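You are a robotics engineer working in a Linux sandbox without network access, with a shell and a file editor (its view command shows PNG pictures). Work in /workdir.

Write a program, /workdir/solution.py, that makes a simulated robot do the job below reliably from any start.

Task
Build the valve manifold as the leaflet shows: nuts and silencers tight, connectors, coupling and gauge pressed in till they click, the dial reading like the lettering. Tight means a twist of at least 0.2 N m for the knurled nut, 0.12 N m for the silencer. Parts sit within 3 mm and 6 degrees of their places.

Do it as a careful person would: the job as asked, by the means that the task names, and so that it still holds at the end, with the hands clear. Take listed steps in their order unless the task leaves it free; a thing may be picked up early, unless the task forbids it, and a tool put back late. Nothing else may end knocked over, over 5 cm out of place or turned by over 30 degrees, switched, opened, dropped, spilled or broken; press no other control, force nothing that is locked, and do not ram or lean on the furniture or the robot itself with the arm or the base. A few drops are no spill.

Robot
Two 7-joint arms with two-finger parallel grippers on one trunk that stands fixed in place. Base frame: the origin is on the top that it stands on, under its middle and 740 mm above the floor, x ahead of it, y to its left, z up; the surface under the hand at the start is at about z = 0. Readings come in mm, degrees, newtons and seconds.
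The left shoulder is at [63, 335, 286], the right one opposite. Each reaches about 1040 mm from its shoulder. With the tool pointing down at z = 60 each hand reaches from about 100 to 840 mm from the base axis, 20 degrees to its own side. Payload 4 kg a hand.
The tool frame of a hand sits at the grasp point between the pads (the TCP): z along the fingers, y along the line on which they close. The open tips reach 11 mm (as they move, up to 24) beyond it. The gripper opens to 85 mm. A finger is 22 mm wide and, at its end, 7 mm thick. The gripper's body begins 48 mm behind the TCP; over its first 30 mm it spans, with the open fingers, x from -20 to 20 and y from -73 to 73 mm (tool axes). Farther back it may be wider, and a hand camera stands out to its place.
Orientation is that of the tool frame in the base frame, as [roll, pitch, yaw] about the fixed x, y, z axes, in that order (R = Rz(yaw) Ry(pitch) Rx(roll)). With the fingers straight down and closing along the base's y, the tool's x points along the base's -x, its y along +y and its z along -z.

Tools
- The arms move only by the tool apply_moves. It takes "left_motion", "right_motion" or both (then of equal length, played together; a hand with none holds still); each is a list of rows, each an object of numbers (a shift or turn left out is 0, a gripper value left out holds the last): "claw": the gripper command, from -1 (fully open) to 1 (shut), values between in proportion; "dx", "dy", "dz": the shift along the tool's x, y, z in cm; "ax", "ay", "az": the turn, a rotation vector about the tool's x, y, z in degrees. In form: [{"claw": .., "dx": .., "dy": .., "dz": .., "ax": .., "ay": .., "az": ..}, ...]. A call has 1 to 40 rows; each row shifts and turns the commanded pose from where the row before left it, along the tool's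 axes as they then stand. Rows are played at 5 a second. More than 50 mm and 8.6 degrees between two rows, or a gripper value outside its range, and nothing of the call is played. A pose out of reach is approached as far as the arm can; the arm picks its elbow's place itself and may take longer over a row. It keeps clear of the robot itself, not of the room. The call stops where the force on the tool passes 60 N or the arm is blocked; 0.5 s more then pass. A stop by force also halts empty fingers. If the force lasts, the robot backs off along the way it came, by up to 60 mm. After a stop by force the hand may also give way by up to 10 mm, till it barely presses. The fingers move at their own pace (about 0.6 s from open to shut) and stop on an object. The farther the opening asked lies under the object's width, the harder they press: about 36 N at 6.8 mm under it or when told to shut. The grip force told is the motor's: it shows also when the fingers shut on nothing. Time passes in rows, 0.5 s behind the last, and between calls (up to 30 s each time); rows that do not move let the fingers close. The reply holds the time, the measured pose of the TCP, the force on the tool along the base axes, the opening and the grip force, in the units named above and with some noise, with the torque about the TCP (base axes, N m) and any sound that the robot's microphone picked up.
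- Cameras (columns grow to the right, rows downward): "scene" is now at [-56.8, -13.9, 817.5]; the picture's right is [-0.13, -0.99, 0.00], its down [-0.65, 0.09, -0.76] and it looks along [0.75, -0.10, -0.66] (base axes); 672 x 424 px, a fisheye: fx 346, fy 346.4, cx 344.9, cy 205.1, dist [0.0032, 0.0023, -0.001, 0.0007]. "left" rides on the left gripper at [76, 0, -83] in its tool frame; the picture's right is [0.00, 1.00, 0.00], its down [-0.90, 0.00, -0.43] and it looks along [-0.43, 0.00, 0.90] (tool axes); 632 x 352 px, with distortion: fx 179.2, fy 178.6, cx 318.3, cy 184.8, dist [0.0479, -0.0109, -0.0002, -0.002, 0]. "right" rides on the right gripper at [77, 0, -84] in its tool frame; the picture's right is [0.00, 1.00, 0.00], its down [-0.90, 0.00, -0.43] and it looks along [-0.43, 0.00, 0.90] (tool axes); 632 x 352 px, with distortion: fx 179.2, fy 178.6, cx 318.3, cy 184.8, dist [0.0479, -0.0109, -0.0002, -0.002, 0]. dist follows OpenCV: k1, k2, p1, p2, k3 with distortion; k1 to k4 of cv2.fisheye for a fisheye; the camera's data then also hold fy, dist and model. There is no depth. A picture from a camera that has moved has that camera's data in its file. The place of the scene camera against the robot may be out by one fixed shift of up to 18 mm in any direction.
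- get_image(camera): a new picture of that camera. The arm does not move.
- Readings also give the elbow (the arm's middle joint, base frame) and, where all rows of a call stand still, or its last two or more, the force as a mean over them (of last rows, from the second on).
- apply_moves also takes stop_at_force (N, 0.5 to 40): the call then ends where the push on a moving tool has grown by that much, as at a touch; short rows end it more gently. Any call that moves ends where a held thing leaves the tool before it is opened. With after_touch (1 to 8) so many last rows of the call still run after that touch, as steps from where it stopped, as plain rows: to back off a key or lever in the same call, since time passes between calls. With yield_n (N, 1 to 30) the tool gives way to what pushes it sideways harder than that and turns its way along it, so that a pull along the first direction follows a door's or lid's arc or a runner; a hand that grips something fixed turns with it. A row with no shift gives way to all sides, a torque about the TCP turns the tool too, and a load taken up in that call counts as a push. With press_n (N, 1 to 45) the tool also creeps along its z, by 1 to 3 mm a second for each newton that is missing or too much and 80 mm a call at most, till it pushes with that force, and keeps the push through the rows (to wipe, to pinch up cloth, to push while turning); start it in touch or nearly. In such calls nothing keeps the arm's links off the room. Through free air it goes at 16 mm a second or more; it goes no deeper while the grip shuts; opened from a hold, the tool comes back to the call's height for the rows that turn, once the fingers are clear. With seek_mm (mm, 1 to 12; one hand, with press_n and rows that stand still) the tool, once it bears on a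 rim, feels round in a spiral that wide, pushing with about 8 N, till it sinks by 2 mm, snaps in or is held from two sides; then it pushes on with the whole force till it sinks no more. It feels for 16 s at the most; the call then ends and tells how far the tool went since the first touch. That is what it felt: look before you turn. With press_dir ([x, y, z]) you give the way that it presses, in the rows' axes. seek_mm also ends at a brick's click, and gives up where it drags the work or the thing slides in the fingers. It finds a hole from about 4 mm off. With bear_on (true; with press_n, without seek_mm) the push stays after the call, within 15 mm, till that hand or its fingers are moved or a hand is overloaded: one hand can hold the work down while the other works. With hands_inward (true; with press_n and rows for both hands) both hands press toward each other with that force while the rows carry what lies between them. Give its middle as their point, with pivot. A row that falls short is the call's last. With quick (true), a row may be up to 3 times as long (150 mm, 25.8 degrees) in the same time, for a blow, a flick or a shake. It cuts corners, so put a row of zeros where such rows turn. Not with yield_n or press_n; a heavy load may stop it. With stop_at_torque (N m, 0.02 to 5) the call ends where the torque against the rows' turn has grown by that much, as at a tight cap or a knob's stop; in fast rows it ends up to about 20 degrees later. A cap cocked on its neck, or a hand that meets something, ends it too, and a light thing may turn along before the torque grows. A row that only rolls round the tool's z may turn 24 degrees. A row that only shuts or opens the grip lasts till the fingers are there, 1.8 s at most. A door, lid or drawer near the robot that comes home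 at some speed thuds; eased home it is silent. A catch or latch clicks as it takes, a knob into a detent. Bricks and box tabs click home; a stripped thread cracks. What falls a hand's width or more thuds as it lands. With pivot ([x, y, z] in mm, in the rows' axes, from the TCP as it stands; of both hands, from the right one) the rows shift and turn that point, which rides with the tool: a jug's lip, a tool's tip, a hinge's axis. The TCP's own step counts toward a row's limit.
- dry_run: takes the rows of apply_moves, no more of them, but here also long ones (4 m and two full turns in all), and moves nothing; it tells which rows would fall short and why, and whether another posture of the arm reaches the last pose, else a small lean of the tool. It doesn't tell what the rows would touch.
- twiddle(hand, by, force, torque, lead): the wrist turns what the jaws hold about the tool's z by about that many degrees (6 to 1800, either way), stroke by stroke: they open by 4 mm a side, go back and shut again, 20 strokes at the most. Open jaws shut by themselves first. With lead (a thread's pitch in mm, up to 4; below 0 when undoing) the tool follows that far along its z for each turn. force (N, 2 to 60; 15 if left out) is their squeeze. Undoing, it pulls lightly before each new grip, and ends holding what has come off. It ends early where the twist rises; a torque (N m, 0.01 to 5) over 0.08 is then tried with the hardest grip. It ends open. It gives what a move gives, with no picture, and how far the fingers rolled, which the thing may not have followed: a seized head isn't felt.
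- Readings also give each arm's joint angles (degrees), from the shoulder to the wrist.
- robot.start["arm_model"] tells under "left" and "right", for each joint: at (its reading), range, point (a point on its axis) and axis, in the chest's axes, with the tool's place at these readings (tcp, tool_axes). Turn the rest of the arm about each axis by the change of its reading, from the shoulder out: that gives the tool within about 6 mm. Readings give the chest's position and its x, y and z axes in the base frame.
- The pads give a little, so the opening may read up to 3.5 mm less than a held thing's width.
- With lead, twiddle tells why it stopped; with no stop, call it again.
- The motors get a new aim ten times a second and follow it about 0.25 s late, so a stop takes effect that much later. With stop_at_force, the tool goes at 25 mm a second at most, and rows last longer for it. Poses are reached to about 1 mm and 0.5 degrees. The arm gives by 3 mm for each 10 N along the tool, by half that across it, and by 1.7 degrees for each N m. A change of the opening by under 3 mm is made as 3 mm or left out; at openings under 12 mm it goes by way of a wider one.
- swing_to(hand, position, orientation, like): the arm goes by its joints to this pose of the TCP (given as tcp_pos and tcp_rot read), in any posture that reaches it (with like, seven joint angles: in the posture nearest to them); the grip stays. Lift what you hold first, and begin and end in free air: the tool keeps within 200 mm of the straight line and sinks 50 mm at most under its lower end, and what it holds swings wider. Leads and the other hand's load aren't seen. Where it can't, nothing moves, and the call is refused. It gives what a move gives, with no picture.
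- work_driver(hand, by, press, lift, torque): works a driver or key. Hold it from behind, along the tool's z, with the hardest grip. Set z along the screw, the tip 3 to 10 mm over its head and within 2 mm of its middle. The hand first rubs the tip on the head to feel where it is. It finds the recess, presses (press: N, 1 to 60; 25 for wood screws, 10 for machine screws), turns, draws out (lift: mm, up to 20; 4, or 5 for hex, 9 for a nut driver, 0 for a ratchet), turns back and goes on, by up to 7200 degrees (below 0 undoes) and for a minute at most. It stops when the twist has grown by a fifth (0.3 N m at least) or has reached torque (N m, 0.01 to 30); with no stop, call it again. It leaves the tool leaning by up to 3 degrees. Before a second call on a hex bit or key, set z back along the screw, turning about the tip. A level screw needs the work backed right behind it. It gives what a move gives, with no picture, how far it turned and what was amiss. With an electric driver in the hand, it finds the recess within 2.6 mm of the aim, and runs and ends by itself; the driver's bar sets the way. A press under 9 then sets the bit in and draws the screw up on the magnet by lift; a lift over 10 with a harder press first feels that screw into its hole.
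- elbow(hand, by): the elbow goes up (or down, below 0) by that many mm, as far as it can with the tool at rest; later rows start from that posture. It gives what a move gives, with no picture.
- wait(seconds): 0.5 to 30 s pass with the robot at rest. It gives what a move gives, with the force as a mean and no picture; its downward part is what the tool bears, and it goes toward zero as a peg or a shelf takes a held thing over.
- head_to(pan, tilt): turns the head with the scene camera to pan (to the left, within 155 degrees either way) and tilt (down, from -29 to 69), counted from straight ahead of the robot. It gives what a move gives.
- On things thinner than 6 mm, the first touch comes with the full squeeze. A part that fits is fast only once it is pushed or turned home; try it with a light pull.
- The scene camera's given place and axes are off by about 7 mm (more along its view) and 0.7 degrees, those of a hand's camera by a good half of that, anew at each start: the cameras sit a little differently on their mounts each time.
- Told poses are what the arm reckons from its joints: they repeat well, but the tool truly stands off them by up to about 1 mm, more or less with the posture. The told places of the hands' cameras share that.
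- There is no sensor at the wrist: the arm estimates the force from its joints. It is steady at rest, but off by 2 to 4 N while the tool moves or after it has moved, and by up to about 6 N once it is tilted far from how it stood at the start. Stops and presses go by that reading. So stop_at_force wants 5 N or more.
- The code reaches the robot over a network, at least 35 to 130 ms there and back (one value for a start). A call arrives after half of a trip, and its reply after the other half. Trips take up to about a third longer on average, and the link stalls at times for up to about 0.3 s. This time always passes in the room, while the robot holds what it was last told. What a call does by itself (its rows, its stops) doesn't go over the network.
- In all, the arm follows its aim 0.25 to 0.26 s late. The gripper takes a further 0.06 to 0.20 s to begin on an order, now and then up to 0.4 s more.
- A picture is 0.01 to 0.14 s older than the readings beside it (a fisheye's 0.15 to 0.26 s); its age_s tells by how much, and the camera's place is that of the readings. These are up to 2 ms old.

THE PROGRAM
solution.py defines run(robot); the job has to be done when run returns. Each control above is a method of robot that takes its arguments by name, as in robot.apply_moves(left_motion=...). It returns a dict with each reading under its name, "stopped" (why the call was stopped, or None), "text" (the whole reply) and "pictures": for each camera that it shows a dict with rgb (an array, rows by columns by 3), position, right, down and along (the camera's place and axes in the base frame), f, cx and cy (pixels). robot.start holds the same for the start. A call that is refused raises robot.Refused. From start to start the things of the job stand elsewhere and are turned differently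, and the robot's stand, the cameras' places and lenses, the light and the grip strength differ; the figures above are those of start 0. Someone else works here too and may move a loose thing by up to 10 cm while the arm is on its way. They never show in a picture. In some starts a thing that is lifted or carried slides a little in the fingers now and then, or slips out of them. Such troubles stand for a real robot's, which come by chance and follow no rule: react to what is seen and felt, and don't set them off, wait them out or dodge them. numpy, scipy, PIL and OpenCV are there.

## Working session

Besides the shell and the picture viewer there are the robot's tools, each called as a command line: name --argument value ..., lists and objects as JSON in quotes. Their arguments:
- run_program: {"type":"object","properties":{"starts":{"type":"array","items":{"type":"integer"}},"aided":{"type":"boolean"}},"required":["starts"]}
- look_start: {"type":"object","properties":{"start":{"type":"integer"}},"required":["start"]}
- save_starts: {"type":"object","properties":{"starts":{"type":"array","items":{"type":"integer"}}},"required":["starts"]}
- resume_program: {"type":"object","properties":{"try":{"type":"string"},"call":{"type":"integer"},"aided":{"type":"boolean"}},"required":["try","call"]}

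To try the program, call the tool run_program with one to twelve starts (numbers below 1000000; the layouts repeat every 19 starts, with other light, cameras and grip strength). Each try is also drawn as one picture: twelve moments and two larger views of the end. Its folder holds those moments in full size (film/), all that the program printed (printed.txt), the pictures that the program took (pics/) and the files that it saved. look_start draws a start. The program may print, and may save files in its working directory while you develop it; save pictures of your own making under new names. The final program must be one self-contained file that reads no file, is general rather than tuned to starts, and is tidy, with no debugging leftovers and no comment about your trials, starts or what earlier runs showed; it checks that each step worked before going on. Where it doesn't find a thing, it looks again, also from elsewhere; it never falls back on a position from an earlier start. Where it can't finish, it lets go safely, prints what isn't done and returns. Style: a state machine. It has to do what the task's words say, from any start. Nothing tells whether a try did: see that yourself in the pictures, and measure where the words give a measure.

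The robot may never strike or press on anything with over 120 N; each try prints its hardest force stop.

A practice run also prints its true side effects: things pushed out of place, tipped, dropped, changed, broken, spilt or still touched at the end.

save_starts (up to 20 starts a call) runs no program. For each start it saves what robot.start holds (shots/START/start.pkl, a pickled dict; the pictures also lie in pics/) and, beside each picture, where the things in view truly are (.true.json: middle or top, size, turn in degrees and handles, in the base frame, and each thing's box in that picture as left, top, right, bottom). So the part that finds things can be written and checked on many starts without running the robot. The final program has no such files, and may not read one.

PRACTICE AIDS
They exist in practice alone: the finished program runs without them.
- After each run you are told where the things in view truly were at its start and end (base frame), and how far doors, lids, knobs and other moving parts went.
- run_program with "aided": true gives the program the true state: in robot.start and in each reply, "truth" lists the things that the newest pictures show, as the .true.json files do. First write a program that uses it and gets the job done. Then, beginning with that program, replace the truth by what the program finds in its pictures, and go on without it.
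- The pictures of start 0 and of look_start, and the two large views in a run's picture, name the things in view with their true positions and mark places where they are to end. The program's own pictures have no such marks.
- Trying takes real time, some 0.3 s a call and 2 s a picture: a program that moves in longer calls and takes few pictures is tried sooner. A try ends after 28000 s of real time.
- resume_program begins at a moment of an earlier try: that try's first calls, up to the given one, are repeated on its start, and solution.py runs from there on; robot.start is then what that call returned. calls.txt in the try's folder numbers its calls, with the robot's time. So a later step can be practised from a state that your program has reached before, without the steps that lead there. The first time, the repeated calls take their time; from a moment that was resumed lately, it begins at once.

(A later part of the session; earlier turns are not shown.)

View /workdir/tmp/m.png

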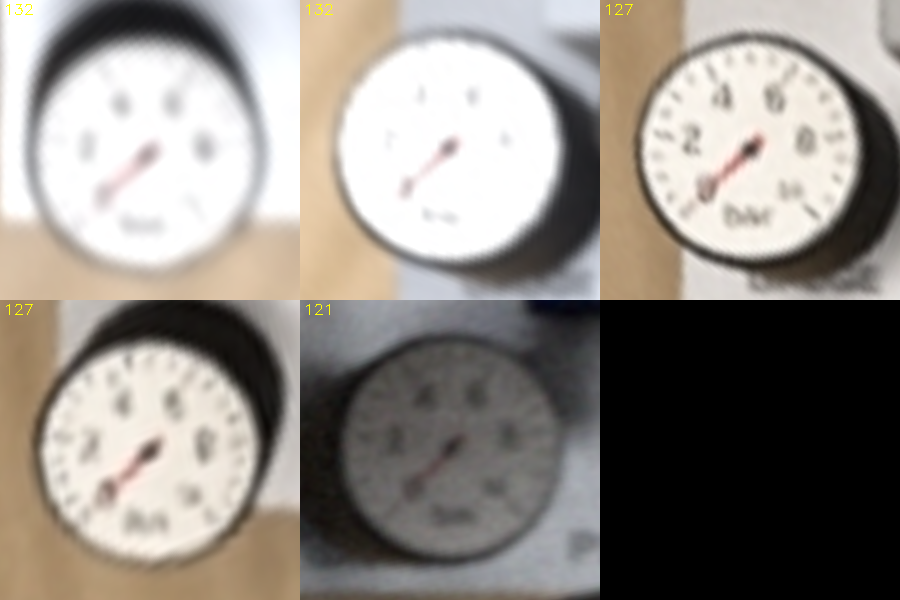

